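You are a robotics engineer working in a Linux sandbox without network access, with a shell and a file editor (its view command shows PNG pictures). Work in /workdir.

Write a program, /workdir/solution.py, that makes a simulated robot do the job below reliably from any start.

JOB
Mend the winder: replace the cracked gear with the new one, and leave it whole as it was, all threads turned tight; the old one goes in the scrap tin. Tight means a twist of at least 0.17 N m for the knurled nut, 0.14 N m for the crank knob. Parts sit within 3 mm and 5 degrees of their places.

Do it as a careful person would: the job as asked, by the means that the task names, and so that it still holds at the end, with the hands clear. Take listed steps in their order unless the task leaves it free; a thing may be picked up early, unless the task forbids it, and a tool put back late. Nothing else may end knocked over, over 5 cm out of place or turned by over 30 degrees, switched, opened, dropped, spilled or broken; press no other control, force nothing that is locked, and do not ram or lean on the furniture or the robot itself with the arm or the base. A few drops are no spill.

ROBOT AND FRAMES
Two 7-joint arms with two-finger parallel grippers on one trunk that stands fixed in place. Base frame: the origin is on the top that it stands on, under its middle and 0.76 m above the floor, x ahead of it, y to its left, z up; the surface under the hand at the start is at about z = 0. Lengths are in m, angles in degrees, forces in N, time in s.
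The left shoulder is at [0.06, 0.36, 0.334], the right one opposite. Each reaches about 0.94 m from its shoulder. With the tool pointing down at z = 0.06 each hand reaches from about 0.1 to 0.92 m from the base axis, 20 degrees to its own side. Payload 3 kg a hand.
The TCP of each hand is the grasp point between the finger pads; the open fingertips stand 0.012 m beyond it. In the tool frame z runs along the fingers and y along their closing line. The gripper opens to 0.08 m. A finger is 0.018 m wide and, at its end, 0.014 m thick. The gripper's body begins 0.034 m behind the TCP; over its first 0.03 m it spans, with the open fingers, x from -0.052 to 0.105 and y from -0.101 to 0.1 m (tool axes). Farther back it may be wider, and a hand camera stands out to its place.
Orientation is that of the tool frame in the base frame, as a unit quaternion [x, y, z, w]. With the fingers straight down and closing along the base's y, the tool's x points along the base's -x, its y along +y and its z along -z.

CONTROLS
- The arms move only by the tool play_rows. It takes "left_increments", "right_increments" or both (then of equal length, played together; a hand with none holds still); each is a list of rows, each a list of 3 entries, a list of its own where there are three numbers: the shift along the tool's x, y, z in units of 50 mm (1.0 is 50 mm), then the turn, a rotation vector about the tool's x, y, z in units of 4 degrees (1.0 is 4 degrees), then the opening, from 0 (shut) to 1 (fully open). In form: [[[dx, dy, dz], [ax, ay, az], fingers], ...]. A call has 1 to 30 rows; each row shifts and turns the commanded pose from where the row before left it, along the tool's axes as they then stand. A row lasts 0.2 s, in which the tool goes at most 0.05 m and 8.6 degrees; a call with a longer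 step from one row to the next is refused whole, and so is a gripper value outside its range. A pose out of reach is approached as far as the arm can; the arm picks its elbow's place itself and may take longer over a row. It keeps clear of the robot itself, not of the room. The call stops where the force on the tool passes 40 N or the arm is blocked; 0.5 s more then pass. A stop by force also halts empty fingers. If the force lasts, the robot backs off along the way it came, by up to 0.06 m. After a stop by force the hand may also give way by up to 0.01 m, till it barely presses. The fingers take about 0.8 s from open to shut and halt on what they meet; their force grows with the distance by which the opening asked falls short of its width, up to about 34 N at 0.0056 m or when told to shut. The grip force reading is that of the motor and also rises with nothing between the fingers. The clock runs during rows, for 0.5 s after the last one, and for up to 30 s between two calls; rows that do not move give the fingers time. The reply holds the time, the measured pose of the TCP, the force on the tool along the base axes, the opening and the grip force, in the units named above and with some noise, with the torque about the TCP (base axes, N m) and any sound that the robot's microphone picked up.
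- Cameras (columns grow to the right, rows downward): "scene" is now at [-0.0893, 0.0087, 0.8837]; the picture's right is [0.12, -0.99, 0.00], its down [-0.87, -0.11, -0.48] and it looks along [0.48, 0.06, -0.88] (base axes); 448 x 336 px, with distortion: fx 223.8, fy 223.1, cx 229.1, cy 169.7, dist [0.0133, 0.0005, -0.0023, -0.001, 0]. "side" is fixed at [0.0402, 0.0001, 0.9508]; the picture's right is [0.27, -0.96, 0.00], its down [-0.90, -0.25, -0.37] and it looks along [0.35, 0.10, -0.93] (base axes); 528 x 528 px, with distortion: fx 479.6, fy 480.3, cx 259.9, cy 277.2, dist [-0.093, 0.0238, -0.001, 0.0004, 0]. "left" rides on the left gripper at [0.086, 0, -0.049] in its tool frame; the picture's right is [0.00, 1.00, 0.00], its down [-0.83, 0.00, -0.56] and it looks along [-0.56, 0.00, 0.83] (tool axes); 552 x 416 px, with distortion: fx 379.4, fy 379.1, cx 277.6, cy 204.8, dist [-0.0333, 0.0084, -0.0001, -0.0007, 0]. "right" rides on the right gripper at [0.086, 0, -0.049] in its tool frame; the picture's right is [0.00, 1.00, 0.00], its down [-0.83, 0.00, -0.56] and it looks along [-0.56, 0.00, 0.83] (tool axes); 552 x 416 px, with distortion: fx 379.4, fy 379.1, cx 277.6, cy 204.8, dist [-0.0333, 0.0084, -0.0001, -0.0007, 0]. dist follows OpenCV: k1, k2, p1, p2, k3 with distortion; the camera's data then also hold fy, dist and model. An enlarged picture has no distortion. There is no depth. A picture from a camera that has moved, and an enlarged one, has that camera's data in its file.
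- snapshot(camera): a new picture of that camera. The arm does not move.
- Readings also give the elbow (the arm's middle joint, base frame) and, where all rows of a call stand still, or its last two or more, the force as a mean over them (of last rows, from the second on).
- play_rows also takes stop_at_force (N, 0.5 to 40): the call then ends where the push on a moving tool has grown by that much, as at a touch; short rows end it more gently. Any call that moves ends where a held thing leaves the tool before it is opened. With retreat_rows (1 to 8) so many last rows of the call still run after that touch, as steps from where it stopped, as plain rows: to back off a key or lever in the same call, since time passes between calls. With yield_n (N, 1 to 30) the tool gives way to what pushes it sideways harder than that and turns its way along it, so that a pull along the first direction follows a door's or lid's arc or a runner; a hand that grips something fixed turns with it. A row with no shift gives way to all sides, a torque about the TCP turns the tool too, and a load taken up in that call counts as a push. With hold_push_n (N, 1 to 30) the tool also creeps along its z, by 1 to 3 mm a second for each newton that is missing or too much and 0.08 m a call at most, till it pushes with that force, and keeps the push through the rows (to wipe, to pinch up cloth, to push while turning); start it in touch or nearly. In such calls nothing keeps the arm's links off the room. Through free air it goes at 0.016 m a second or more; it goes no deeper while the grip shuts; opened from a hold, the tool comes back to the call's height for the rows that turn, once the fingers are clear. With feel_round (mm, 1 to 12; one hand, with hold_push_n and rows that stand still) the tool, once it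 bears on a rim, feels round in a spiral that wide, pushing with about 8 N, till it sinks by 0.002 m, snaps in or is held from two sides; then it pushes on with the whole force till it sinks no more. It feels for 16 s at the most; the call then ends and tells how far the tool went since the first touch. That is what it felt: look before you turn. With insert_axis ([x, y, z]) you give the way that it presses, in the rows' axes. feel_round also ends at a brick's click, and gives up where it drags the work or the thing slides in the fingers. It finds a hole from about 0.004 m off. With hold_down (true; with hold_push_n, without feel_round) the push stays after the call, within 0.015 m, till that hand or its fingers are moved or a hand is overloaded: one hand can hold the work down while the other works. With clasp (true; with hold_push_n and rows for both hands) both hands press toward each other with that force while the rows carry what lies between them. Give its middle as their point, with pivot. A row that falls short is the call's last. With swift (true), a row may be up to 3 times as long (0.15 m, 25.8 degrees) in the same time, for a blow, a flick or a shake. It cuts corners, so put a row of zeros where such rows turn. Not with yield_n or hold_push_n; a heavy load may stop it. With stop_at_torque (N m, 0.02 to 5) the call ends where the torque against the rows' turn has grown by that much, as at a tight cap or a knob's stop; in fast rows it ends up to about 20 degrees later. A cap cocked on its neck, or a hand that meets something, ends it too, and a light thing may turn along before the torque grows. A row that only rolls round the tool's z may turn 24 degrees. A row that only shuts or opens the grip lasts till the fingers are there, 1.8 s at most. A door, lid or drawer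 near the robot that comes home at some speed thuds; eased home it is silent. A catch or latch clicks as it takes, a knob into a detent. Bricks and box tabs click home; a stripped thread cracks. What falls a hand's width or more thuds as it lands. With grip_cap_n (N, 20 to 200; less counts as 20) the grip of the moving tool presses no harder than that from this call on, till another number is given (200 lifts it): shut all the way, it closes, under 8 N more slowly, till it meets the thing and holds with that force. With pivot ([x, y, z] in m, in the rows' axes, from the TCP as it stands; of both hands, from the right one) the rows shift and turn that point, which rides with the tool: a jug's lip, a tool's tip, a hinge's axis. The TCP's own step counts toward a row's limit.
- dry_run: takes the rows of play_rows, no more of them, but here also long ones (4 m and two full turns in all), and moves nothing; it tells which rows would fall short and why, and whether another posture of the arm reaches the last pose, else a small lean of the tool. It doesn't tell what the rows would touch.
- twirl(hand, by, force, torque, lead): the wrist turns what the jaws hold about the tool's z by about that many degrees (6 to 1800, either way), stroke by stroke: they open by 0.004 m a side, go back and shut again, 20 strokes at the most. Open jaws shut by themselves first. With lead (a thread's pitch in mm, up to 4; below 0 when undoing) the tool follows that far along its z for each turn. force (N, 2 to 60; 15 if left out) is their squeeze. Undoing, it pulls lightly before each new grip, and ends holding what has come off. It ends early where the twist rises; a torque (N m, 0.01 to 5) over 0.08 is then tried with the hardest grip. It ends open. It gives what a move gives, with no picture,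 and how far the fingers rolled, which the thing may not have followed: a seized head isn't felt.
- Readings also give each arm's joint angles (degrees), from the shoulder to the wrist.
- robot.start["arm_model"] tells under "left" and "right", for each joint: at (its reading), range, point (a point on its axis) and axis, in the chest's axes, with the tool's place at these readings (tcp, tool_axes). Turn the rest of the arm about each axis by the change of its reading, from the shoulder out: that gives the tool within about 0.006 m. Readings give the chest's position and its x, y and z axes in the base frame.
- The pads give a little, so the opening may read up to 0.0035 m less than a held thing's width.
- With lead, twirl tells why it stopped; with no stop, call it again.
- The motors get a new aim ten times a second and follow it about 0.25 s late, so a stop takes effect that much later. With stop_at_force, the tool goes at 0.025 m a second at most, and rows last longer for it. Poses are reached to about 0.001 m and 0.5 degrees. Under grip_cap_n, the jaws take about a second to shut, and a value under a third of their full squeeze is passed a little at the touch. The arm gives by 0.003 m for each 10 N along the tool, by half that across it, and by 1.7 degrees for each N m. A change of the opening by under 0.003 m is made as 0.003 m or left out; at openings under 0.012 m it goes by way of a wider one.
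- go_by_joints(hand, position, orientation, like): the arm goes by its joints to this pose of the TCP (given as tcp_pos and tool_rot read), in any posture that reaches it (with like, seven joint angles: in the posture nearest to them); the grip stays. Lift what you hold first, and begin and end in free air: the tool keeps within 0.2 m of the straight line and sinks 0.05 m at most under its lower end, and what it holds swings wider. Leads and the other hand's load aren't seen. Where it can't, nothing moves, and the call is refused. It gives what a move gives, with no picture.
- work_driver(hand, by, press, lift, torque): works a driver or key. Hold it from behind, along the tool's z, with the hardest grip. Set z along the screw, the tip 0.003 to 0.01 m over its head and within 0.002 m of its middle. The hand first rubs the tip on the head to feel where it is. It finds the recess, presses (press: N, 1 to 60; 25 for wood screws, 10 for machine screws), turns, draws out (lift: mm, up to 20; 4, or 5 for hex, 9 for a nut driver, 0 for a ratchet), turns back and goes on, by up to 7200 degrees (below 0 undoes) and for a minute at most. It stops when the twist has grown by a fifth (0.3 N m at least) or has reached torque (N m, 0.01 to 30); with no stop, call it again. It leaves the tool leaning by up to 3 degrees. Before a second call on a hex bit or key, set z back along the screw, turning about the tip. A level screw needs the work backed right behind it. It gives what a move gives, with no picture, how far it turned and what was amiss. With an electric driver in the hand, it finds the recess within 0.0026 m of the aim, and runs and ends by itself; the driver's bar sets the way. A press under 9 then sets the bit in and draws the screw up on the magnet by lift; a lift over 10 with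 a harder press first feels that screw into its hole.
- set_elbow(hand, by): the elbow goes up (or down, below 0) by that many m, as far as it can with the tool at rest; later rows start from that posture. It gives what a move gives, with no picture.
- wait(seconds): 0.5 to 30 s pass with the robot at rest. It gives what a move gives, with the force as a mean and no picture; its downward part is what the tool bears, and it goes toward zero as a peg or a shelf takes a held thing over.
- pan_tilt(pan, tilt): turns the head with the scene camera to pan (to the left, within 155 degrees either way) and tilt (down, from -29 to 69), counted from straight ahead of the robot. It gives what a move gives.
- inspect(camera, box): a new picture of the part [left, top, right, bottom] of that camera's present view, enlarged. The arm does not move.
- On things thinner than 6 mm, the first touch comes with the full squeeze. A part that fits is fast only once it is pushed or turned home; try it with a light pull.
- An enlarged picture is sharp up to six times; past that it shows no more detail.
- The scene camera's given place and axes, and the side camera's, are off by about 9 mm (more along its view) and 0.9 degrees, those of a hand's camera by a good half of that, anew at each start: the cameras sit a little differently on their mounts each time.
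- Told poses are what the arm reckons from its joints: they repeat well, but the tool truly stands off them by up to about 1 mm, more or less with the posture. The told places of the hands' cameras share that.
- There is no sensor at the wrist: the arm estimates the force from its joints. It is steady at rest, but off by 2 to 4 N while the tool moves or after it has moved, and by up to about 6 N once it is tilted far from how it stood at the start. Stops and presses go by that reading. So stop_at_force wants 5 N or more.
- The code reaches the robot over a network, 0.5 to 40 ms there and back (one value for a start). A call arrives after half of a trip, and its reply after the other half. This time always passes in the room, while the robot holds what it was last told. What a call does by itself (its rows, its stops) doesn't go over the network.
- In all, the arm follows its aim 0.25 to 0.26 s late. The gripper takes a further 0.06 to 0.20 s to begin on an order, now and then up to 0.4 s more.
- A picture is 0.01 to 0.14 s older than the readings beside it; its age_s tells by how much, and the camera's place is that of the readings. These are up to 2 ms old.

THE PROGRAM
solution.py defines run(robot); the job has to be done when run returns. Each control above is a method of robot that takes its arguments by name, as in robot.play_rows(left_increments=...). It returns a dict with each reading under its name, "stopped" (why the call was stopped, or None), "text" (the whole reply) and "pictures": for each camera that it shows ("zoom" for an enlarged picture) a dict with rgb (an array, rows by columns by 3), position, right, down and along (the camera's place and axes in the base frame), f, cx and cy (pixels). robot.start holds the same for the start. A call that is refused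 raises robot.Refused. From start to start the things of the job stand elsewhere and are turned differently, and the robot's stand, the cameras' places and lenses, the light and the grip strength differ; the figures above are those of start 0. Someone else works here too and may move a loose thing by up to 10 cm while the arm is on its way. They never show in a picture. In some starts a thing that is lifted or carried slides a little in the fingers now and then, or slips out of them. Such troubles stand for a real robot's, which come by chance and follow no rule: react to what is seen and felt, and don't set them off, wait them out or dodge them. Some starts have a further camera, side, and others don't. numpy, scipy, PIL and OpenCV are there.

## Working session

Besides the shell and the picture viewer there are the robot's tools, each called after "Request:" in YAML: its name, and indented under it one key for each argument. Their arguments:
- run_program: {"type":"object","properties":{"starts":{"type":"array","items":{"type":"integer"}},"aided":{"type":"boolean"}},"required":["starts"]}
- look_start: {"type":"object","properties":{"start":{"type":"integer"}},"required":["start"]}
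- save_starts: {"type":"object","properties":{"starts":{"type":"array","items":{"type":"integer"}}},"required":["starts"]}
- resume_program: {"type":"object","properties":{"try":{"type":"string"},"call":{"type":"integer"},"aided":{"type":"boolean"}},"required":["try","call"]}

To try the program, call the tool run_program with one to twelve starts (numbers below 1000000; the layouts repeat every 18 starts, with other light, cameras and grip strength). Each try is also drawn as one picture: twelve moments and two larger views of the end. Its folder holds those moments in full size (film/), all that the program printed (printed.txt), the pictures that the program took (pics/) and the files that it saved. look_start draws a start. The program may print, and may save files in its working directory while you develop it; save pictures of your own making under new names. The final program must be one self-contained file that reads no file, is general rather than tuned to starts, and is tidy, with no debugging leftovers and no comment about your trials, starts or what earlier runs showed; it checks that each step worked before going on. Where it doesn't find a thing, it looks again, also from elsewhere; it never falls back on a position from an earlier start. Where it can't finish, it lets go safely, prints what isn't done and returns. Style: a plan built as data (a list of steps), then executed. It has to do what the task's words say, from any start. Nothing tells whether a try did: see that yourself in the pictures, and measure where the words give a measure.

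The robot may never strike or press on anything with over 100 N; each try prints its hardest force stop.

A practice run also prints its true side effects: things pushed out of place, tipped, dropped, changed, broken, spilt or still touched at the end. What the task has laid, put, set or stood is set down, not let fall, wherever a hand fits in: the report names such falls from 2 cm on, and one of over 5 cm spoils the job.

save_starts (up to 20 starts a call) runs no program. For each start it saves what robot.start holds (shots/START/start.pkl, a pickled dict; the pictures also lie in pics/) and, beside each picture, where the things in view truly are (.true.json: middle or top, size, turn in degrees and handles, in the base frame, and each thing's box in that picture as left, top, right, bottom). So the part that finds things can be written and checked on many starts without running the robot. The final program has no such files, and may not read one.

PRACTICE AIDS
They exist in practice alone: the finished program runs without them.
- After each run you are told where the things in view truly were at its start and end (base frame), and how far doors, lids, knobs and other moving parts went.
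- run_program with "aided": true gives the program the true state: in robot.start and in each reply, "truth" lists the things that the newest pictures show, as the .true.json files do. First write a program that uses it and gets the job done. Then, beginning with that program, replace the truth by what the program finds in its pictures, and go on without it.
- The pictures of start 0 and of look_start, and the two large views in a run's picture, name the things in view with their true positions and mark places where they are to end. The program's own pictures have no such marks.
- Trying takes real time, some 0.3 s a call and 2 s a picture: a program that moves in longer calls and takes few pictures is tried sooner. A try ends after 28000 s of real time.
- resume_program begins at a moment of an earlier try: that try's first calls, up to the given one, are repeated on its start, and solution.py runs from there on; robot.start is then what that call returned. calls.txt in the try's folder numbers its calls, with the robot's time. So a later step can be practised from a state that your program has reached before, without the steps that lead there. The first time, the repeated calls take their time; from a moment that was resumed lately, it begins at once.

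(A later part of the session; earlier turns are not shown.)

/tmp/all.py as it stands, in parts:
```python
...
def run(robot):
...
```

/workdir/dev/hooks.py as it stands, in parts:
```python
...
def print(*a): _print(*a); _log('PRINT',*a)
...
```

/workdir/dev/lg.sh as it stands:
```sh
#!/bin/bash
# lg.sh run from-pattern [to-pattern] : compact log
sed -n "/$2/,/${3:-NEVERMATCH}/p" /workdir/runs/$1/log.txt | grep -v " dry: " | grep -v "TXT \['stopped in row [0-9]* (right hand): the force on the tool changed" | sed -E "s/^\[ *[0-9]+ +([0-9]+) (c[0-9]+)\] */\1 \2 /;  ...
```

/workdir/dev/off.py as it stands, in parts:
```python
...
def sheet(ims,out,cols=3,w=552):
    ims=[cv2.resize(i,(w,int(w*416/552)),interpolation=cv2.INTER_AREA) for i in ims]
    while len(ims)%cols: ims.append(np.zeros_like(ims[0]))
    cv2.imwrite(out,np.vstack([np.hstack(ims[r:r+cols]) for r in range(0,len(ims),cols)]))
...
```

```bash
cd /workdir; W=200 dev/lg.sh 036_start66 "DROPPED crank" | grep -v "TXT" | grep -v " play [0-9]* at .* op 0.0[78]" | head -36; echo; W=200 dev/lg.sh 036_start69 "DROPPED right nut" | grep -v "TXT" | grep -v " play [0-9]* at .* op 0.0[78]" | head -50
```

```text
1084 c508 DROPPED crank row 20 of 41 at [413.4 10.3 102.8 133. -1.1]
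1084 c508 PRINT put on crank: dropped on purpose
1085 c509 play 3 at [413.7 10.3 102.7 133. -1.] e [0.3 -0. -0.1 -0. 0.1] F [1.6 0.8 -0.2] Mz 0.07 op 0.0 31.9 J [89. -40. -108.]
1088 c510 play 13 sf15 at [413.6 10. 162.7 133.1 -1.5] e [0.2 -0.2 -0.1 0.1 -0.4] F [-0.3 1.9 -2.4] Mz -0.12 op 0.008 0.2 J [93. -47. -99.]
1101 c519 089_out2_crank OK [(109, 0.86), (70, 0.61), (68, 0.26), (30, 0.26), (115, 0.25)] [445.9 43.7 28.9] y42.1 l109.4 mid [422.82 66.25 32.92] U TRUE [0.422, 0.068, 0.028] y176.0 t110 [-0.008, 0.0
1101 c520 ROUND crank [414.9 51.9 38.9 4. -12.] w39.5 left 90
1101 c521 ROUND crank [414.9 51.9 38.9 4. -12.] w39.5 left 90
1134 c523 play 8 at [415.4 51.7 98.5 3.9 -11.9] e [0.6 -0.2 -0.4 -0. 0.1] F [-1.4 0. -1.3] Mz 0.17 op 0.0504 0.0 J [82. -30. 46.]
1134 c524 090_crank OK sup [0.97] [445.8 43.9 28.7] y42.5 l109.6 d [-0.1 -0.1 0.3] y-0.1 l0.2 base d [-0. -0. 0.] y0.0 TRUE [0.422, 0.068, 0.028] y176.0 t110 [-0.008, 0.063]
1134 c525 ROUND crank [414.7 52.2 38.6 4.1 -12.] w39.2 left 90
1139 c526 play 16 sf8 at [415. 52.7 38.9 3.9 -11.9] e [0.3 0.6 0.3 -0.2 0.1] F [1.2 -0.1 1.] Mz 0.21 op 0.0504 0.0 J [78. -24. 42.]
1140 c527 play 1 cap200 at [414.8 52.6 38.7 3.9 -11.9] e [0.1 0.5 0.1 -0.2 0.1] F [0.4 -0.4 0.1] Mz 0.24 op 0.0084 40.8 J [78. -24. 42.]
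1140 c527 PRINT put on crank: the fingers did not shut on the crank
1143 c528 play 13 sf15 at [414.7 52. 99. 3.9 -11.9] e [0. -0.1 0.4 -0.2 0.1] F [2. 1.9 -4.5] Mz -0.25 op 0.0164 0.1 J [84. -31. 45.]
1153 c537 091_out2_crank OK [(108, 0.81), (108, 0.8), (108, 0.8), (71, 0.62), (71, 0.6)] [447.9 49.4 28.6] y48.6 l108.7 mid [422.77 68.83 32.28] U TRUE [0.421, 0.07, 0.028] y-177.0 t109 [-0.007, 0.063
1153 c538 ROUND crank [418.9 54.6 38.2 190. 0.] w13.3 left 90
1153 c539 ROUND crank [418.9 54.6 38.2 190. 0.] w13.3 left 90
1185 c541 play 5 at [419.1 54.2 98.2 189.6 0.1] e [0.2 -0.4 0. -0.3 0.1] F [0.8 0.6 1.5] Mz 0.16 op 0.0248 0.0 J [53. -4. -142.]
1185 c542 092_crank OK sup [0.95] [447.7 49.4 28.7] y49.3 l108.6 d [0. -0.2 -0.] y-0.7 l0.2 base d [-0. -0. 0.] y0.0 TRUE [0.421, 0.07, 0.028] y-177.0 t109 [-0.007, 0.063]
1185 c543 ROUND crank [418.7 54.5 37.9 189.8 0.] w13.3 left 90
1190 c544 play 16 sf8 at [419. 55.1 38.4 189.8 0.2] e [0.4 0.6 0.5 -0. 0.2] F [-0.2 0.4 0.2] Mz 0.27 op 0.0248 0.0 J [52. -3. -142.]
1192 c545 play 1 cap200 at [418.8 55. 38. 189.8 0.2] e [0.2 0.5 0.1 -0. 0.2] F [-0.6 0.1 -0.6] Mz 0.14 op 0.0084 40.9 J [52. -2. -142.]
1192 c546 093_hand_crank sup 0.90 shift [0.68 0.31 0.09] turn [0.07 0.99 -5.09] TRUE [0.421, 0.073, 0.034] y-170.0 t89 [0.005, 0.063]
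1194 c547 play 6 sf15 at [417.8 54.6 64.6 189.8 -0.3] e [-0.9 0.1 -0.3 -0. -0.3] F [0.4 2.3 -2.1] Mz 0.07 op 0.0084 41.0 J [53. -4. -144.]
1198 c559 play 8 at [444.7 -3.9 78.8 180.4 -28.2] e [-0.1 -0. -0.1 -0. -0.2] F [0.2 2.1 0.1] Mz 0.26 op 0.0084 41.6 J [37. 1. -156.]
1198 c560 094_hand_crank sup 0.89 shift [-0.8 -0.15 0.03] turn [0.27 0.15 -0.01] TRUE [0.447, 0.013, 0.072] y-179.0 t89 [0.031, 0.112]
1198 c560 firm crank
1201 c561 play 12 sf6 at [445.3 -3.8 48.9 180.4 -27.7] e [0.5 0.1 3.9 0. 0.3] F [0.7 2. 2.8] Mz 0.25 op 0.0084 40.3 J [38. 0. -157.]
1202 c562 play 5 at [445.1 -4.3 109.1 180.4 -27.8] e [-0.1 -0.5 0.2 0. -0.1] F [0.6 0.6 -0.3] Mz 0.13 op 0.0192 0.1 J [37. 0. -154.]
1212 c571 095_out2_crank OK [(116, 0.84), (116, 0.84), (116, 0.84), (63, 0.66), (63, 0.66)] [469.6 -11.1 29.4] y60.6 l116.5 mid [448.42 14. 26.52] U TRUE [0.45, 0.015, 0.02] y166.0 t117 [-0.009, 0.05]
1212 c572 ROUND crank [438.9 2.5 33.8 -10. 0.] w13.0 left 91
1212 c573 ROUND crank [438.9 2.5 33.8 -10. 0.] w13.0 left 91
1245 c575 play 6 at [439.3 2.3 93.6 -10.1 0.3] e [0.4 -0.2 -0.2 -0.1 0.3] F [0.6 1.4 0.7] Mz 0.28 op 0.0244 0.0 J [62. -17. 45.]
1245 c576 096_crank OK sup [0.93] [470.3 -11.3 29.1] y59.9 l116.8 d [-0.2 0.8 0.1] y0.4 l0.4 base d [-0. -0. 0.] y0.0 TRUE [0.45, 0.015, 0.02] y166.0 t117 [-0.009, 0.05]
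1245 c577 ROUND crank [439.6 2.3 33.8 -9.8 0.] w12.8 left 91
1250 c578 play 15 sf8 at [439.7 2.2 34.1 -10. -0.2] e [0.1 -0.1 0.3 -0.2 -0.2] F [1. 1.4 1.4] Mz 0.2 op 0.0244 0.1 J [59. -13. 42.]

830 c409 DROPPED right nut row 8 of 16 at [392.2 -61.9 86.6 -0.2 -0.1]
830 c409 PRINT put on right nut: dropped on purpose
831 c410 play 3 at [392.3 -62. 86.6 -0.2 -0.1] e [0.1 -0.1 0. 0. 0.] F [-0.1 0. -0.8] Mz 0.01 op 0.0 28.8 J [58. -15. 36.]
834 c411 play 13 sf15 at [392.7 -62.6 146.6 -0.2 -0.1] e [0.5 -0.7 0. 0. 0.] F [1.1 1.9 0.2] Mz -0.08 op 0.0081 0.0 J [58. -16. 42.]
844 c420 073_out2_right_nut NOT SEEN [(37, 0.13), (116, 0.1), (33, 0.1)] [389.9 -67.6 36.2] y126.7 l37.1 mid [388.12 -70.59 40.83] U TRUE [0.465, -0.07, 0.014] y-75.0 t180 [0.008, 0.02]
859 c423 074_scan_right_nut [('[465.5 -70.8 8.2] y0.0', 0.55), ('[463.1 -70.8 20.6] y-86.9 l90.0', 0.27), ('[256.5 156.3 20.6] y-149.0 l90.0', 0.23), ('[254.5 160.3 20.6] y-149.0 l90.0', 0.22)] TRUE [
893 c432 075_out2_right_nut OK [(0, 0.95), (0, 0.95), (118, 0.49)] [465.2 -70.5 8.7] y-0.0 l0.2 mid [465.2 -70.48 14.6] U TRUE [0.465, -0.07, 0.014] y-75.0 t180 [0.008, 0.02]
893 c433 ROUND right nut [465.2 -70.5 16.8 -29.8 0.] w24.8 left 0
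893 c434 ROUND right nut [465.2 -70.5 16.8 -29.8 0.] w24.8 left 0
912 c437 play 34 at [465. -70.4 77.1 -29.8 -0.1] e [-0.2 0.1 0.3 0. -0.1] F [2.7 -0.4 -0.7] Mz 0.01 op 0.0354 0.1 J [53. -16. 56.]
912 c438 076_right_nut OK sup [0.98] [465.5 -70.3 8.4] y0.0 l0.1 d [0.3 0.2 -0.3] y-0.0 l0.2 base d [-0. -0. 0.] y-0.0 TRUE [0.465, -0.07, 0.014] y-75.0 t180 [0.008, 0.02]
912 c439 ROUND right nut [465.5 -70.3 16.8 -29.8 0.] w24.8 left 0
916 c440 play 15 sf8 at [465.7 -70.8 16.5 -29.7 -0.2] e [0.2 -0.5 -0.3 0.2 -0.2] F [2.4 0.2 -2.2] Mz 0.03 op 0.0354 0.0 J [51. -12. 52.]
916 c441 play 1 cap200 at [465.6 -70.8 16.5 -29.7 -0.2] e [0.1 -0.5 -0.3 0.2 -0.2] F [2.5 0.2 -1.6] Mz 0.02 op 0.0234 42.3 J [51. -12. 52.]
916 c442 077_hand_right_nut sup 0.99 shift [0.41 -0.24 -0.12] turn [0.2 -0.24 0.] TRUE [0.465, -0.07, 0.014] y-75.0 t180 [0.008, 0.02]
918 c443 play 3 sf15 at [465.8 -70.5 30.6 -29.7 -0.2] e [0.3 -0.2 -0.2 0.2 -0.2] F [0.8 0.5 -0.6] Mz -0.06 op 0.0234 41.7 J [52. -13. 53.]
920 c447 play 9 at [466.1 -91.3 46.2 0. -0.3] e [0.1 0.3 -0.1 -0.2 -0.1] F [0.9 -0.1 -2.3] Mz 0.03 op 0.0234 42.2 J [44. -9. 26.]
920 c448 078_hand_right_nut sup 0.99 shift [0.05 0. -0.03] turn [0.1 -0.07 0.] TRUE [0.465, -0.091, 0.044] y-46.0 t180 [0.038, 0.05]
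920 c448 firm right nut
924 c449 play 12 sf6 at [465.7 -91.9 16.6 -0.1 -0.3] e [-0.3 -0.3 4.4 -0.3 -0.1] F [2. 1.9 -0.7] Mz -0.01 op 0.0234 42.1 J [42. -7. 25.]
925 c450 play 5 at [465.5 -92. 76.4 -0.1 -0.3] e [-0.2 -0.1 -0.2 0. 0.] F [1.4 1.9 -1.4] Mz -0.1 op 0.0345 0.1 J [45. -10. 28.]
934 c459 079_out2_right_nut OK [(0, 0.95), (0, 0.94), (61, 0.44)] [465.7 -91.9 8.5] y-0.0 l0.5 mid [465.62 -91.94 14.48] U TRUE [0.465, -0.092, 0.014] y-46.0 t180 [0.008, 0.02]
953 c463 080_right_stud OK sup [0.8, 1.0] [355.8 -51.7 46.2] y0.2 d [0.1 0.2 -0.] y-0.0 base d [0.1 0.2 0.] y-0.0
956 c466 play 9 at [465.4 -91.9 75.5 0.5 0.1] e [-0.3 0.1 -0.2 0.3 0.1] F [2.7 1. -0.2] Mz 0.0 op 0.036 0.1 J [29. 4. 36.]
956 c467 081_right_nut OK sup [0.97] [465.9 -91.9 8.2] y-0.0 d [0.2 -0. 0.] y0.0 base d [0. 0. 0.] y0.0 TRUE [0.465, -0.092, 0.014] y-46.0 t180 [0.008, 0.02]
960 c469 play 15 sf8 at [465.8 -92.2 16. 0. -0.] e [-0.1 -0.3 0.3 -0.2 -0.] F [2. 0.6 -0.4] Mz 0.01 op 0.036 0.1 J [30. 3. 36.]
961 c470 play 1 cap200 at [465.8 -92.2 16.1 0. -0.] e [-0.1 -0.3 0.4 -0.2 -0.] F [2. 0.3 -0.4] Mz 0.0 op 0.0234 42.1 J [30. 3. 36.]
961 c471 082_hand_right_nut sup 0.99 shift [-0.2 -0.11 0.19] turn [-0.25 -0.07 -0.] TRUE [0.465, -0.092, 0.014] y-45.0 t180 [0.008, 0.02]
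962 c472 play 3 sf15 at [465.7 -92.1 29.8 -0. 0.1] e [-0.2 -0.2 0.1 -0.2 0.1] F [1.1 -0.2 -2.1] Mz -0.08 op 0.0234 41.5 J [30. 3. 36.]
966 c474 play 15 at [355.8 -51.9 87.4 0.5 0.1] e [0. -0.2 0.2 0.3 0.1] F [1.8 1.3 -2.3] Mz -0.02 op 0.0234 42.0 J [37. 8. 48.]
966 c475 083_hand_right_nut sup 0.99 shift [0.03 0. -0.02] turn [-0. 0.02 0.] TRUE [0.355, -0.052, 0.085] y-45.0 t180 [0.079, 0.091]
966 c475 firm right nut
968 c478 play 4 sf8 at [355.8 -52.1 79.1 0.5 0.1] e [0. -0.4 -0.1 0.3 0.1] F [1. -0.6 -1.9] Mz -0.01 op 0.0234 42.1 J [37. 8. 49.]
971 c479 play 11 at [355.6 -51.4 78.6 239.7 -0.1] e [-0.3 0.2 -0.6 -0.4 -0.1] F [1.1 0.9 -0.4] Mz -0.04 op 0.0234 42.0 J [-6. 46. -170.]
972 c480 play 11 sf6 at [355.9 -52. 74. 240.4 -0.1] e [0. -0.4 13.8 0.2 -0.1] F [1.6 -0.5 -1.1] Mz -0.01 op 0.0234 42.4 J [-5. 45. -169.]
979 c481 play 29 at [355.8 -51.7 73. 240.2 0.] e [-0.1 0.3 0.2 -0.3 0.1] F [0.8 -0.8 0.5] Mz -0.13 op 0.0234 41.8 J [-6. 46. -169.]
981 c482 play 9 sf6 at [355.5 -51.8 64. 240.3 0.] e [-0.4 -0.2 3.8 0.1 0.] F [0.5 0.5 -0.5] Mz -0.01 op 0.0234 41.9 J [-4. 43. -167.]
981 c482 PRINT put on right nut: the right nut slides past its thread, so it has to be turned over
982 c483 play 3 at [355.5 -51.7 64. 240.2 -0.] e [0. 0.1 -0. -0.1 -0.1] F [0.1 -2.8 0.8] Mz -0.01 op 0.0234 42.3 J [-4. 43. -167.]
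983 c484 play 3 sf15 at [355.4 -50.8 77.7 240.3 0.1] e [-0. 1. -0.3 -0. 0.1] F [1.2 0.5 -1.1] Mz -0.14 op 0.0234 42.3 J [-7. 47. -169.]
993 c489 play 38 at [371.7 -179.1 50.6 0.1 -28.2] e [-0.2 0.6 -0.1 -0.1 -0.2] F [0.2 -2.5 0.7] Mz 0.06 op 0.0234 41.4 J [104. -53. -102.]
993 c490 084_hand_right_nut sup 0.94 shift [0.36 -0.03 -0.12] turn [-0.14 1.42 -0.01] TRUE [0.372, -0.179, 0.049] y-49.0 t152 [0.035, 0.062]
993 c490 firm right nut
996 c491 play 12 sf6 at [372.1 -179.5 20.8 0.2 -28.2] e [0.2 0.2 4.3 0. -0.2] F [1.4 -1.7 1.9] Mz 0.17 op 0.0234 42.2 J [110. -50. -78.]
998 c492 play 5 at [371.9 -179.6 80.7 0.1 -28.] e [-0.2 -0.1 -0.1 -0.1 0.2] F [0.5 -2.7 0.6] Mz 0.01 op 0.0354 0.1 J [117. -60. -76.]
1008 c501 085_out2_right_nut OK [(0, 0.95), (178, 0.87), (122, 0.45)] [377. -179.4 8.3] y0.0 l0.3 mid [376.96 -179.36 14.25] U TRUE [0.377, -0.179, 0.014] y-45.0 t180 [0.008, 0.02]
1008 c502 ROUND right nut [377. -179.4 17.2 0.2 -26.] w24.8 left 104
1008 c503 ROUND right nut [377. -179.4 17.2 0.2 -26.] w24.8 left 104
1027 c506 play 31 at [376.7 -179.3 77.4 0.2 -26.] e [-0.3 0.1 0.2 0. -0.] F [0.8 -0.1 -0.5] Mz 0.09 op 0.0354 0.0 J [106. -54. -89.]
1027 c507 086_right_nut OK sup [0.99] [377.5 -179.5 20.3] y180.0 l179.0 d [-0.5 -0.2 -0.1] y-0.0 l1.0 base d [0. 0. 0.] y0.0 TRUE [0.377, -0.179, 0.014] y-45.0 t180 [0.008, 0.02]
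```

```bash
cd /workdir; W=170 dev/lg.sh 036_start69 "086_right_nut" | grep -v "TXT" | grep -v " play [0-9]* at .* op 0.0[78]" | grep -v "firm\|ROUND\|cap200\|sf15" | head -42; echo; W=170 dev/lg.sh 036_start66 "096_crank" | grep  "_out2\|PRINT\|WAY\|sf25" | head -24
```

```text
1027 c507 086_right_nut OK sup [0.99] [377.5 -179.5 20.3] y180.0 l179.0 d [-0.5 -0.2 -0.1] y-0.0 l1.0 base d [0. 0. 0.] y0.0 TRUE [0.377, -0.179, 0.014] y-45.0 t180 [0.00
1031 c509 play 15 sf8 at [377.6 -179.4 17.1 0.2 -26.] e [0.1 0.1 -0.1 0. -0.] F [1.6 -2.7 0.6] Mz 0.26 op 0.0354 0.1 J [105. -48. -78.]
1032 c511 087_hand_right_nut sup 0.94 shift [0.81 -0.08 -0.12] turn [-0.07 -0.83 -0.04] TRUE [0.377, -0.179, 0.014] y-45.0 t180 [0.008, 0.02]
1034 c694 PRINT put on right nut: there is no room for the right nut
1048 c695 play 3 at [377.5 -179.3 31.4 0.2 -26.] e [0. 0.2 0.2 0. -0.] F [2.4 -0.5 -0.3] Mz 0.02 op 0.0234 42.4 J [106. -50. -78.]
1049 c878 PRINT put on right nut: there is no room for the right nut
1064 c879 play 3 at [377.2 -179.6 45. 0.2 -26.] e [-0.3 -0.1 -0.2 0. -0.] F [-0.1 -2. 0.3] Mz 0.06 op 0.0234 41.5 J [107. -52. -78.]
1065 c1062 PRINT put on right nut: there is no room for the right nut
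1080 c1063 play 3 at [377.8 -179.7 58.9 0.2 -26.] e [0.3 -0.2 -0.3 0. -0.] F [-0.4 -2.8 0.8] Mz 0.1 op 0.0234 41.9 J [108. -53. -78.]
1091 c1082 play 30 at [381.7 -179.8 52.5 179.8 50.1] e [0.4 -0.1 0.6 -0.3 0.1] F [0.6 -2.2 0.] Mz 0.2 op 0.0234 42.1 J [104. -57. 15.]
1091 c1083 088_hand_right_nut sup 0.87 shift [-0.42 -0. 0.3] turn [-0.09 1.49 -0.04] TRUE [0.384, -0.18, 0.052] y103.0 t104 [0.034, 0.071]
1094 c1084 play 12 sf6 at [381.4 -179.6 21.3 180.2 49.9] e [0.1 0.1 3.5 0. -0.1] F [-0.6 -2.2 1.1] Mz 0.27 op 0.0234 41.7 J [98. -48. 23.]
1096 c1085 play 5 at [381. -179.9 81.2 180.2 49.9] e [-0.4 -0.3 -0.1 0. 0.] F [1.6 -1.6 1.4] Mz 0.11 op 0.0345 0.0 J [113. -70. 5.]
1102 c1133 089_out1_right_nut OK [(90, 0.89), (83, 0.6), (15, 0.38)] [375.3 -179.6 21.] y-31.4 l90.3 mid [381.26 -179.63 20.97] U TRUE [0.381, -0.179, 0.021] y90.0 t90 [0
1116 c1151 play 13 at [382.9 -179.5 81.4 180.1 -0.1] e [0.1 0.1 0.4 0.1 -0.1] F [2.2 1.8 -1.5] Mz 0.0 op 0.0357 0.0 J [53. -30. 3.]
1116 c1152 090_right_nut OK sup [0.94] [374.9 -179.5 20.4] y-100.8 l90.0 d [-0.7 -0.2 -0.4] y0.0 l0.3 base d [0. 0. 0.] y0.0 TRUE [0.381, -0.179, 0.021] y90.0 t90 [0.003,
1121 c1161 play 15 sf8 at [382.6 -178.7 20. 180. -0.1] e [0.2 0.8 -0.4 -0. -0.1] F [2.7 0.1 -0.6] Mz 0.13 op 0.0357 0.0 J [45. -23. -4.]
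1122 c1163 091_hand_right_nut sup 0.27 shift [0.33 -0.05 -0.64] turn [0.02 6.26 0.01] TRUE [0.381, -0.179, 0.02] y90.0 t90 [0.002, 0.038]
1129 c1189 play 11 at [351.2 -131.8 51.9 180.4 49.9] e [-0.1 0. 0.4 0.2 -0.1] F [1.3 -2.4 0.5] Mz 0.27 op 0.0234 42.1 J [99. -46. 2.]
1129 c1190 092_hand_right_nut sup 0.95 shift [-0.49 -0.01 0.75] turn [0. -6.26 -0.19] TRUE [0.35, -0.132, 0.051] y53.0 t40 [0.035, 0.067]
1129 c1190 SLID right nut
1132 c1191 play 12 sf6 at [349.9 -131.6 20.9 180.4 49.9] e [-0.5 0.2 2.8 0.2 -0.1] F [-1.4 -3.6 1.9] Mz 0.34 op 0.0234 42.2 J [96. -40. 10.]
1134 c1192 play 5 at [350.1 -131.5 81.2 180.1 50.1] e [0.2 0. 0.3 -0.3 0.2] F [-1.3 -3. -0.8] Mz 0.26 op 0.0345 0.0 J [100. -49. -10.]
1140 c1240 093_out1_right_nut OK [(0, 0.94), (0, 0.94), (89, 0.48)] [343.6 -131.8 8.8] y0.0 l0.6 mid [343.57 -131.75 14.79] U TRUE [0.343, -0.132, 0.014] y45.0 t0 [0.008,
1140 c1255 PRINT put on right nut: the arm finds no way
1152 c1271 PRINT put on right nut: the arm finds no way
1154 c1287 PRINT put on right nut: the arm finds no way
1156 c1303 PRINT put on right nut: the arm finds no way
1158 c1319 PRINT put on right nut: the arm finds no way
1158 c1319 === STAND DOWN
1160 c1327 PRINT not done: put on right nut, screw home right nut, put on crank, put on knob, screw home knob, put on cone, turn back crank, withdraw

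1271 c598 099_out2_crank OK [(88, 0.67), (92, 0.27), (90, 0.26), (85, 0.24), (75, 0.23), (72, 0.12)] [411.5 -130.6 25.6] y-173.1 l88.1 mid [389.49 -104.29 25.6] U TRUE [0
1330 c619 PRINT put on crank: the arm fell short
1331 c3511 WAY OUT crank [20. 0. 0.]
1331 c4309 PRINT put on crank: the hand cannot reach the top of the crank
1502 c7201 WAY OUT crank [20. 0. 0.]
1502 c7999 PRINT put on crank: the hand cannot reach the top of the crank
1671 c10891 WAY OUT crank [20. 0. 0.]
1671 c11689 PRINT put on crank: the hand cannot reach the top of the crank
1834 c14581 WAY OUT crank [20. 0. 0.]
1834 c15379 PRINT put on crank: the hand cannot reach the top of the crank
2003 c18271 WAY OUT crank [20. 0. 0.]
2003 c19069 PRINT put on crank: the hand cannot reach the top of the crank
2171 c21961 WAY OUT crank [20. 0. 0.]
2171 c22759 PRINT put on crank: the hand cannot reach the top of the crank
2336 c25651 WAY OUT crank [20. 0. 0.]
2336 c26449 PRINT put on crank: the hand cannot reach the top of the crank
2532 c26457 PRINT not done: put on crank, put on knob, screw home knob, put on cone, turn back crank, withdraw
```

```bash
cd /workdir; cat runs/032_*/log.txt runs/036_*/log.txt | grep "_hand_" | awk '{for(i=1;i<=NF;i++) if($i=="sup"){n=$(i-1); sub(/^[0-9]+_hand_/,"",n); print n,$(i+1)}}' | python3 -c "
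import sys,collections,numpy as np
d=collections.defaultdict(list)
for l in sys.stdin:
    n,s=l.split(); d[n].append(float(s))
for n,v in d.items(): print(n,len(v),np.sort(v)[:9],np.median(v))
"; cat dev/off.py; cat dev/mkstate.py; ls runs/036_start70/*.pkl | tail -14
```

```text
cone 110 [0.15 0.21 0.21 0.27 0.71 0.79 0.85 0.88 0.89] 0.97
knob 103 [0.18 0.66 0.72 0.73 0.75 0.75 0.76 0.77 0.77] 0.87
crank 104 [0.14 0.22 0.23 0.26 0.78 0.8  0.8  0.81 0.83] 0.94
right_nut 105 [0.15 0.27 0.76 0.82 0.83 0.84 0.84 0.85 0.85] 0.94
left_nut 122 [0.28 0.6  0.79 0.81 0.82 0.85 0.87 0.87 0.87] 0.95
plate 108 [0.84 0.85 0.86 0.86 0.87 0.87 0.87 0.87 0.87] 0.99
cracked_gear 55 [0.52 0.56 0.56 0.59 0.59 0.64 0.68 0.7  0.71] 0.78
new_gear 51 [0.59 0.87 0.87 0.9  0.9  0.9  0.9  0.9  0.91] 0.95
import sys,glob,pickle,time,os
exec(''.join(open(f).read() for f in sorted(glob.glob('/workdir/src/[1-7]*.py'))))
np.set_printoptions(suppress=True,linewidth=200,precision=2)
def show(T): return '%s y%.1f l%.1f'%(np.round(T[:3,3]*1000,1),yaw_of(T),lean_of(T))
def load(f,mount=None,opening=None):
    d=pickle.load(open(f,'rb')); v=View.__new__(View); v.rgb=d['rgb'].astype(np.float32)
    v.focal,v.centre,v.lens,v.tool,v.others=d['focal'],d['centre'],d['lens'],d['tool'],[]
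    v.pose=d['pose'] if mount is None else v.tool@mount
    s=d['state']; op=s['opening'] if opening is None else opening
    if op==0: op=s.get('width') or 0.025
    v.jaws=fingers(op+MM); v.name=f; return v,d
def bench_of(s):
    b=Bench()
    for n,x in s['things'].items(): vars(b.things[n]).update(x)
    b.mat,b.mat_half=s['mat'],s['mat_half']; return b
def hand_of(v,s):
    h=Hand.__new__(Hand); h.bench=bench_of(s); h.photograph=lambda *a,**k:v; h.held=None; return h
def draw(v,items,gamma=0.7,text=''):
    im=(255*(v.rgb[:,:,::-1]/255)**gamma).astype(np.uint8).copy()
    for j,(shape,pose) in enumerate(items):
        pts,ways=v.edges(shape,pose,500)
        for p in v.pixels(moved(pose,pts)): cv2.circle(im,(int(p[0]*8),int(p[1]*8)),6,[(0,255,0),(255,0,255),(0,255,255),(255,255,0)][j%4],-1,cv2.LINE_AA,3)
    cv2.putText(im,v.name[-34:-4],(3,16),0,0.55,(0,255,255),1); cv2.putText(im,text,(3,400),0,0.7,(0,255,255),2)
    return im
def sheet(ims,out,cols=3,w=552):
    ims=[cv2.resize(i,(w,int(w*416/552)),interpolation=cv2.INTER_AREA) for i in ims]
    while len(ims)%cols: ims.append(np.zeros_like(ims[0]))
    cv2.imwrite(out,np.vstack([np.hstack(ims[r:r+cols]) for r in range(0,len(ims),cols)]))
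def truth(d,name,near=None):
    key={'right nut':'knurled nut','left nut':'knurled nut','knob':'crank knob','plate':'bridge plate','cone':'winding cone','tin':'scrap tin'}.get(name,name)
    return [(t.get('centre',t.get('top')),t.get('yaw'),t.get('tilt')) for t in d['truth'] if t['name']==key]
def old_mount(run):
    """recalibrate an old run's mount"""
    fn='/tmp/mount_%s.npy'%run
    if os.path.exists(fn): return np.load(fn)
    fs=sorted(glob.glob('/workdir/runs/%s/*_cal.pkl'%run)); v,d=load(fs[0]); m=inverse(v.tool)@v.pose
    views=[load(f,m)[0] for f in fs]; b=bench_of(d['state']); marks=[b.things[n] for n in('plate','right nut','left nut')]
    for v in views: v.others=b.scene(*marks)
    m2,pose,sup=calibrate(views,m,b.assembly(b.base.pose,marks),b.base.pose,0.006); print(run,'recal',change_between(m,m2),show(pose),sup)
    np.save(fn,m2); return m2
import sys,pickle,glob,os
# mkstate.py run overlay-number step : a resume state from the moment of an overlay
run,n,k=sys.argv[1],int(sys.argv[2]),int(sys.argv[3])
f=sorted(glob.glob('/workdir/runs/%s/%03d_*.pkl'%(run,n)))[-1]; s=pickle.load(open(f,'rb'))['state']
for t in s['things'].values(): t['missing']=False if len(sys.argv)<5 else t['missing']
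s['camera']=pickle.load(open('/workdir/runs/%s/state_%02d.pkl'%(run,k),'rb'))['camera']
os.makedirs('/workdir/dev/st/'+run,exist_ok=True); out='dev/st/%s/state_%02d.pkl'%(run,k); pickle.dump(s,open('/workdir/'+out,'wb')); print(f,out,'call',s['calls'],s['held'],{n:(t['upset'],t['missing']) for n,t in s['things'].items() if t['upset'] or t['missing']})
runs/036_start70/026_out0_cone.pkl
runs/036_start70/026_out1_cone.pkl
runs/036_start70/026_out2_cone.pkl
runs/036_start70/027_cone.pkl
runs/036_start70/028_hand_cone.pkl
runs/036_start70/029_hand_cone.pkl
runs/036_start70/030_hand_cone.pkl
runs/036_start70/031_hand_cone.pkl
runs/036_start70/state_00.pkl
runs/036_start70/state_01.pkl
runs/036_start70/state_02.pkl
runs/036_start70/state_03.pkl
runs/036_start70/state_04.pkl
runs/036_start70/state_05.pkl
```

```bash
cd /workdir; grep -H "_hand_" runs/032_*/log.txt runs/036_*/log.txt | awk '{for(i=1;i<=NF;i++) if($i=="sup" && $(i+1)<0.55) print}' | sed -E 's/runs\///; s/\/log.txt:\[[^]]*\]//; s/ +/ /g' | cut -c1-170; python3 - <<'E'
exec(open('dev/off.py').read())
import re,subprocess
out=subprocess.run("grep -H _hand_ runs/032_*/log.txt runs/036_*/log.txt",shell=True,capture_output=True,text=True).stdout
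ims=[]
for l in out.split('\n'):
    m=re.match(r'(.*)/log.txt:.*\] (\d+_hand_\w+) sup ([\d.]+)',l)
    if m and float(m[3])<0.5: ims.append(cv2.putText(cv2.imread(m[1]+'/'+m[2]+'.jpg'),m[1][5:]+' '+m[2],(3,20),0,0.7,(0,255,255),2))
sheet(ims,'v/a.png',4,340)
E
```

```text
032_start105 041_hand_cracked_gear sup 0.52 shift [-0.06 0.04 -0.44] turn [0.81 0.19 0.42] 
036_start62 079_hand_crank sup 0.23 shift [-0.3 -0.46 -5.68] turn [-0.61 -0.33 -0.13] TRUE [0.477, 0.055, 0.023] y64.0 t76 [-0.007, 0.054]
036_start62 080_hand_crank sup 0.26 shift [ 6.14 -0.68 -2.85] turn [ 0.24 1.38 -0.73] TRUE [0.225, -0.07, 0.069] y95.0 t29 [0.03, 0.107]
036_start65 080_hand_left_nut sup 0.28 shift [-0.01 -0.04 -0.32] turn [ 0. 1.34 -0.05] TRUE [0.225, 0.114, 0.02] y90.0 t90 [0.005, 0.035]
036_start67 089_hand_knob sup 0.18 shift [-3.09 -0.01 1.9 ] turn [ 0. -1.11 0.01] TRUE [0.367, -0.178, 0.021] y89.0 t90 [0.004, 0.038]
036_start68 031_hand_crank sup 0.14 shift [-3.97 -5.67 0.12] turn [ 0.35 -0.43 0.7 ] TRUE [0.413, -0.025, 0.033] y170.0 t89 [0.004, 0.062]
036_start68 032_hand_crank sup 0.22 shift [-10.24 -2.83 -0.72] turn [-1.28 0.26 5.5 ] TRUE [0.361, -0.136, 0.07] y180.0 t90 [0.032, 0.108]
036_start68 042_hand_right_nut sup 0.15 shift [-3.2 -0.04 -0.36] turn [-0.01 -0.82 -0. ] TRUE [0.387, -0.056, 0.03] y-106.0 t180 [0.024, 0.036]
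036_start69 091_hand_right_nut sup 0.27 shift [ 0.33 -0.05 -0.64] turn [0.02 6.26 0.01] TRUE [0.381, -0.179, 0.02] y90.0 t90 [0.002, 0.038]
036_start70 025_hand_cone sup 0.21 shift [-7.74 0.5 -5.54] turn [0.34 0.54 0. ] TRUE [0.482, 0.297, 0.059] y-70.0 t2 [0.01, 0.109]
036_start70 029_hand_cone sup 0.15 shift [ 2.27 -0.4 -8.85] turn [ 0.13 -0.66 0.27] TRUE [0.507, 0.232, 0.068] y152.0 t16 [0.007, 0.129]
036_start70 030_hand_cone sup 0.21 shift [0.62 0.06 5.98] turn [ 0.2 -0.51 0.34] TRUE [0.507, 0.16, 0.068] y152.0 t15 [0.008, 0.128]
036_start70 031_hand_cone sup 0.27 shift [-4.21 0.42 -0.34] turn [ 0.11 -0.32 0.19] TRUE [0.343, 0.382, 0.067] y-117.0 t7 [0.013, 0.121]
```

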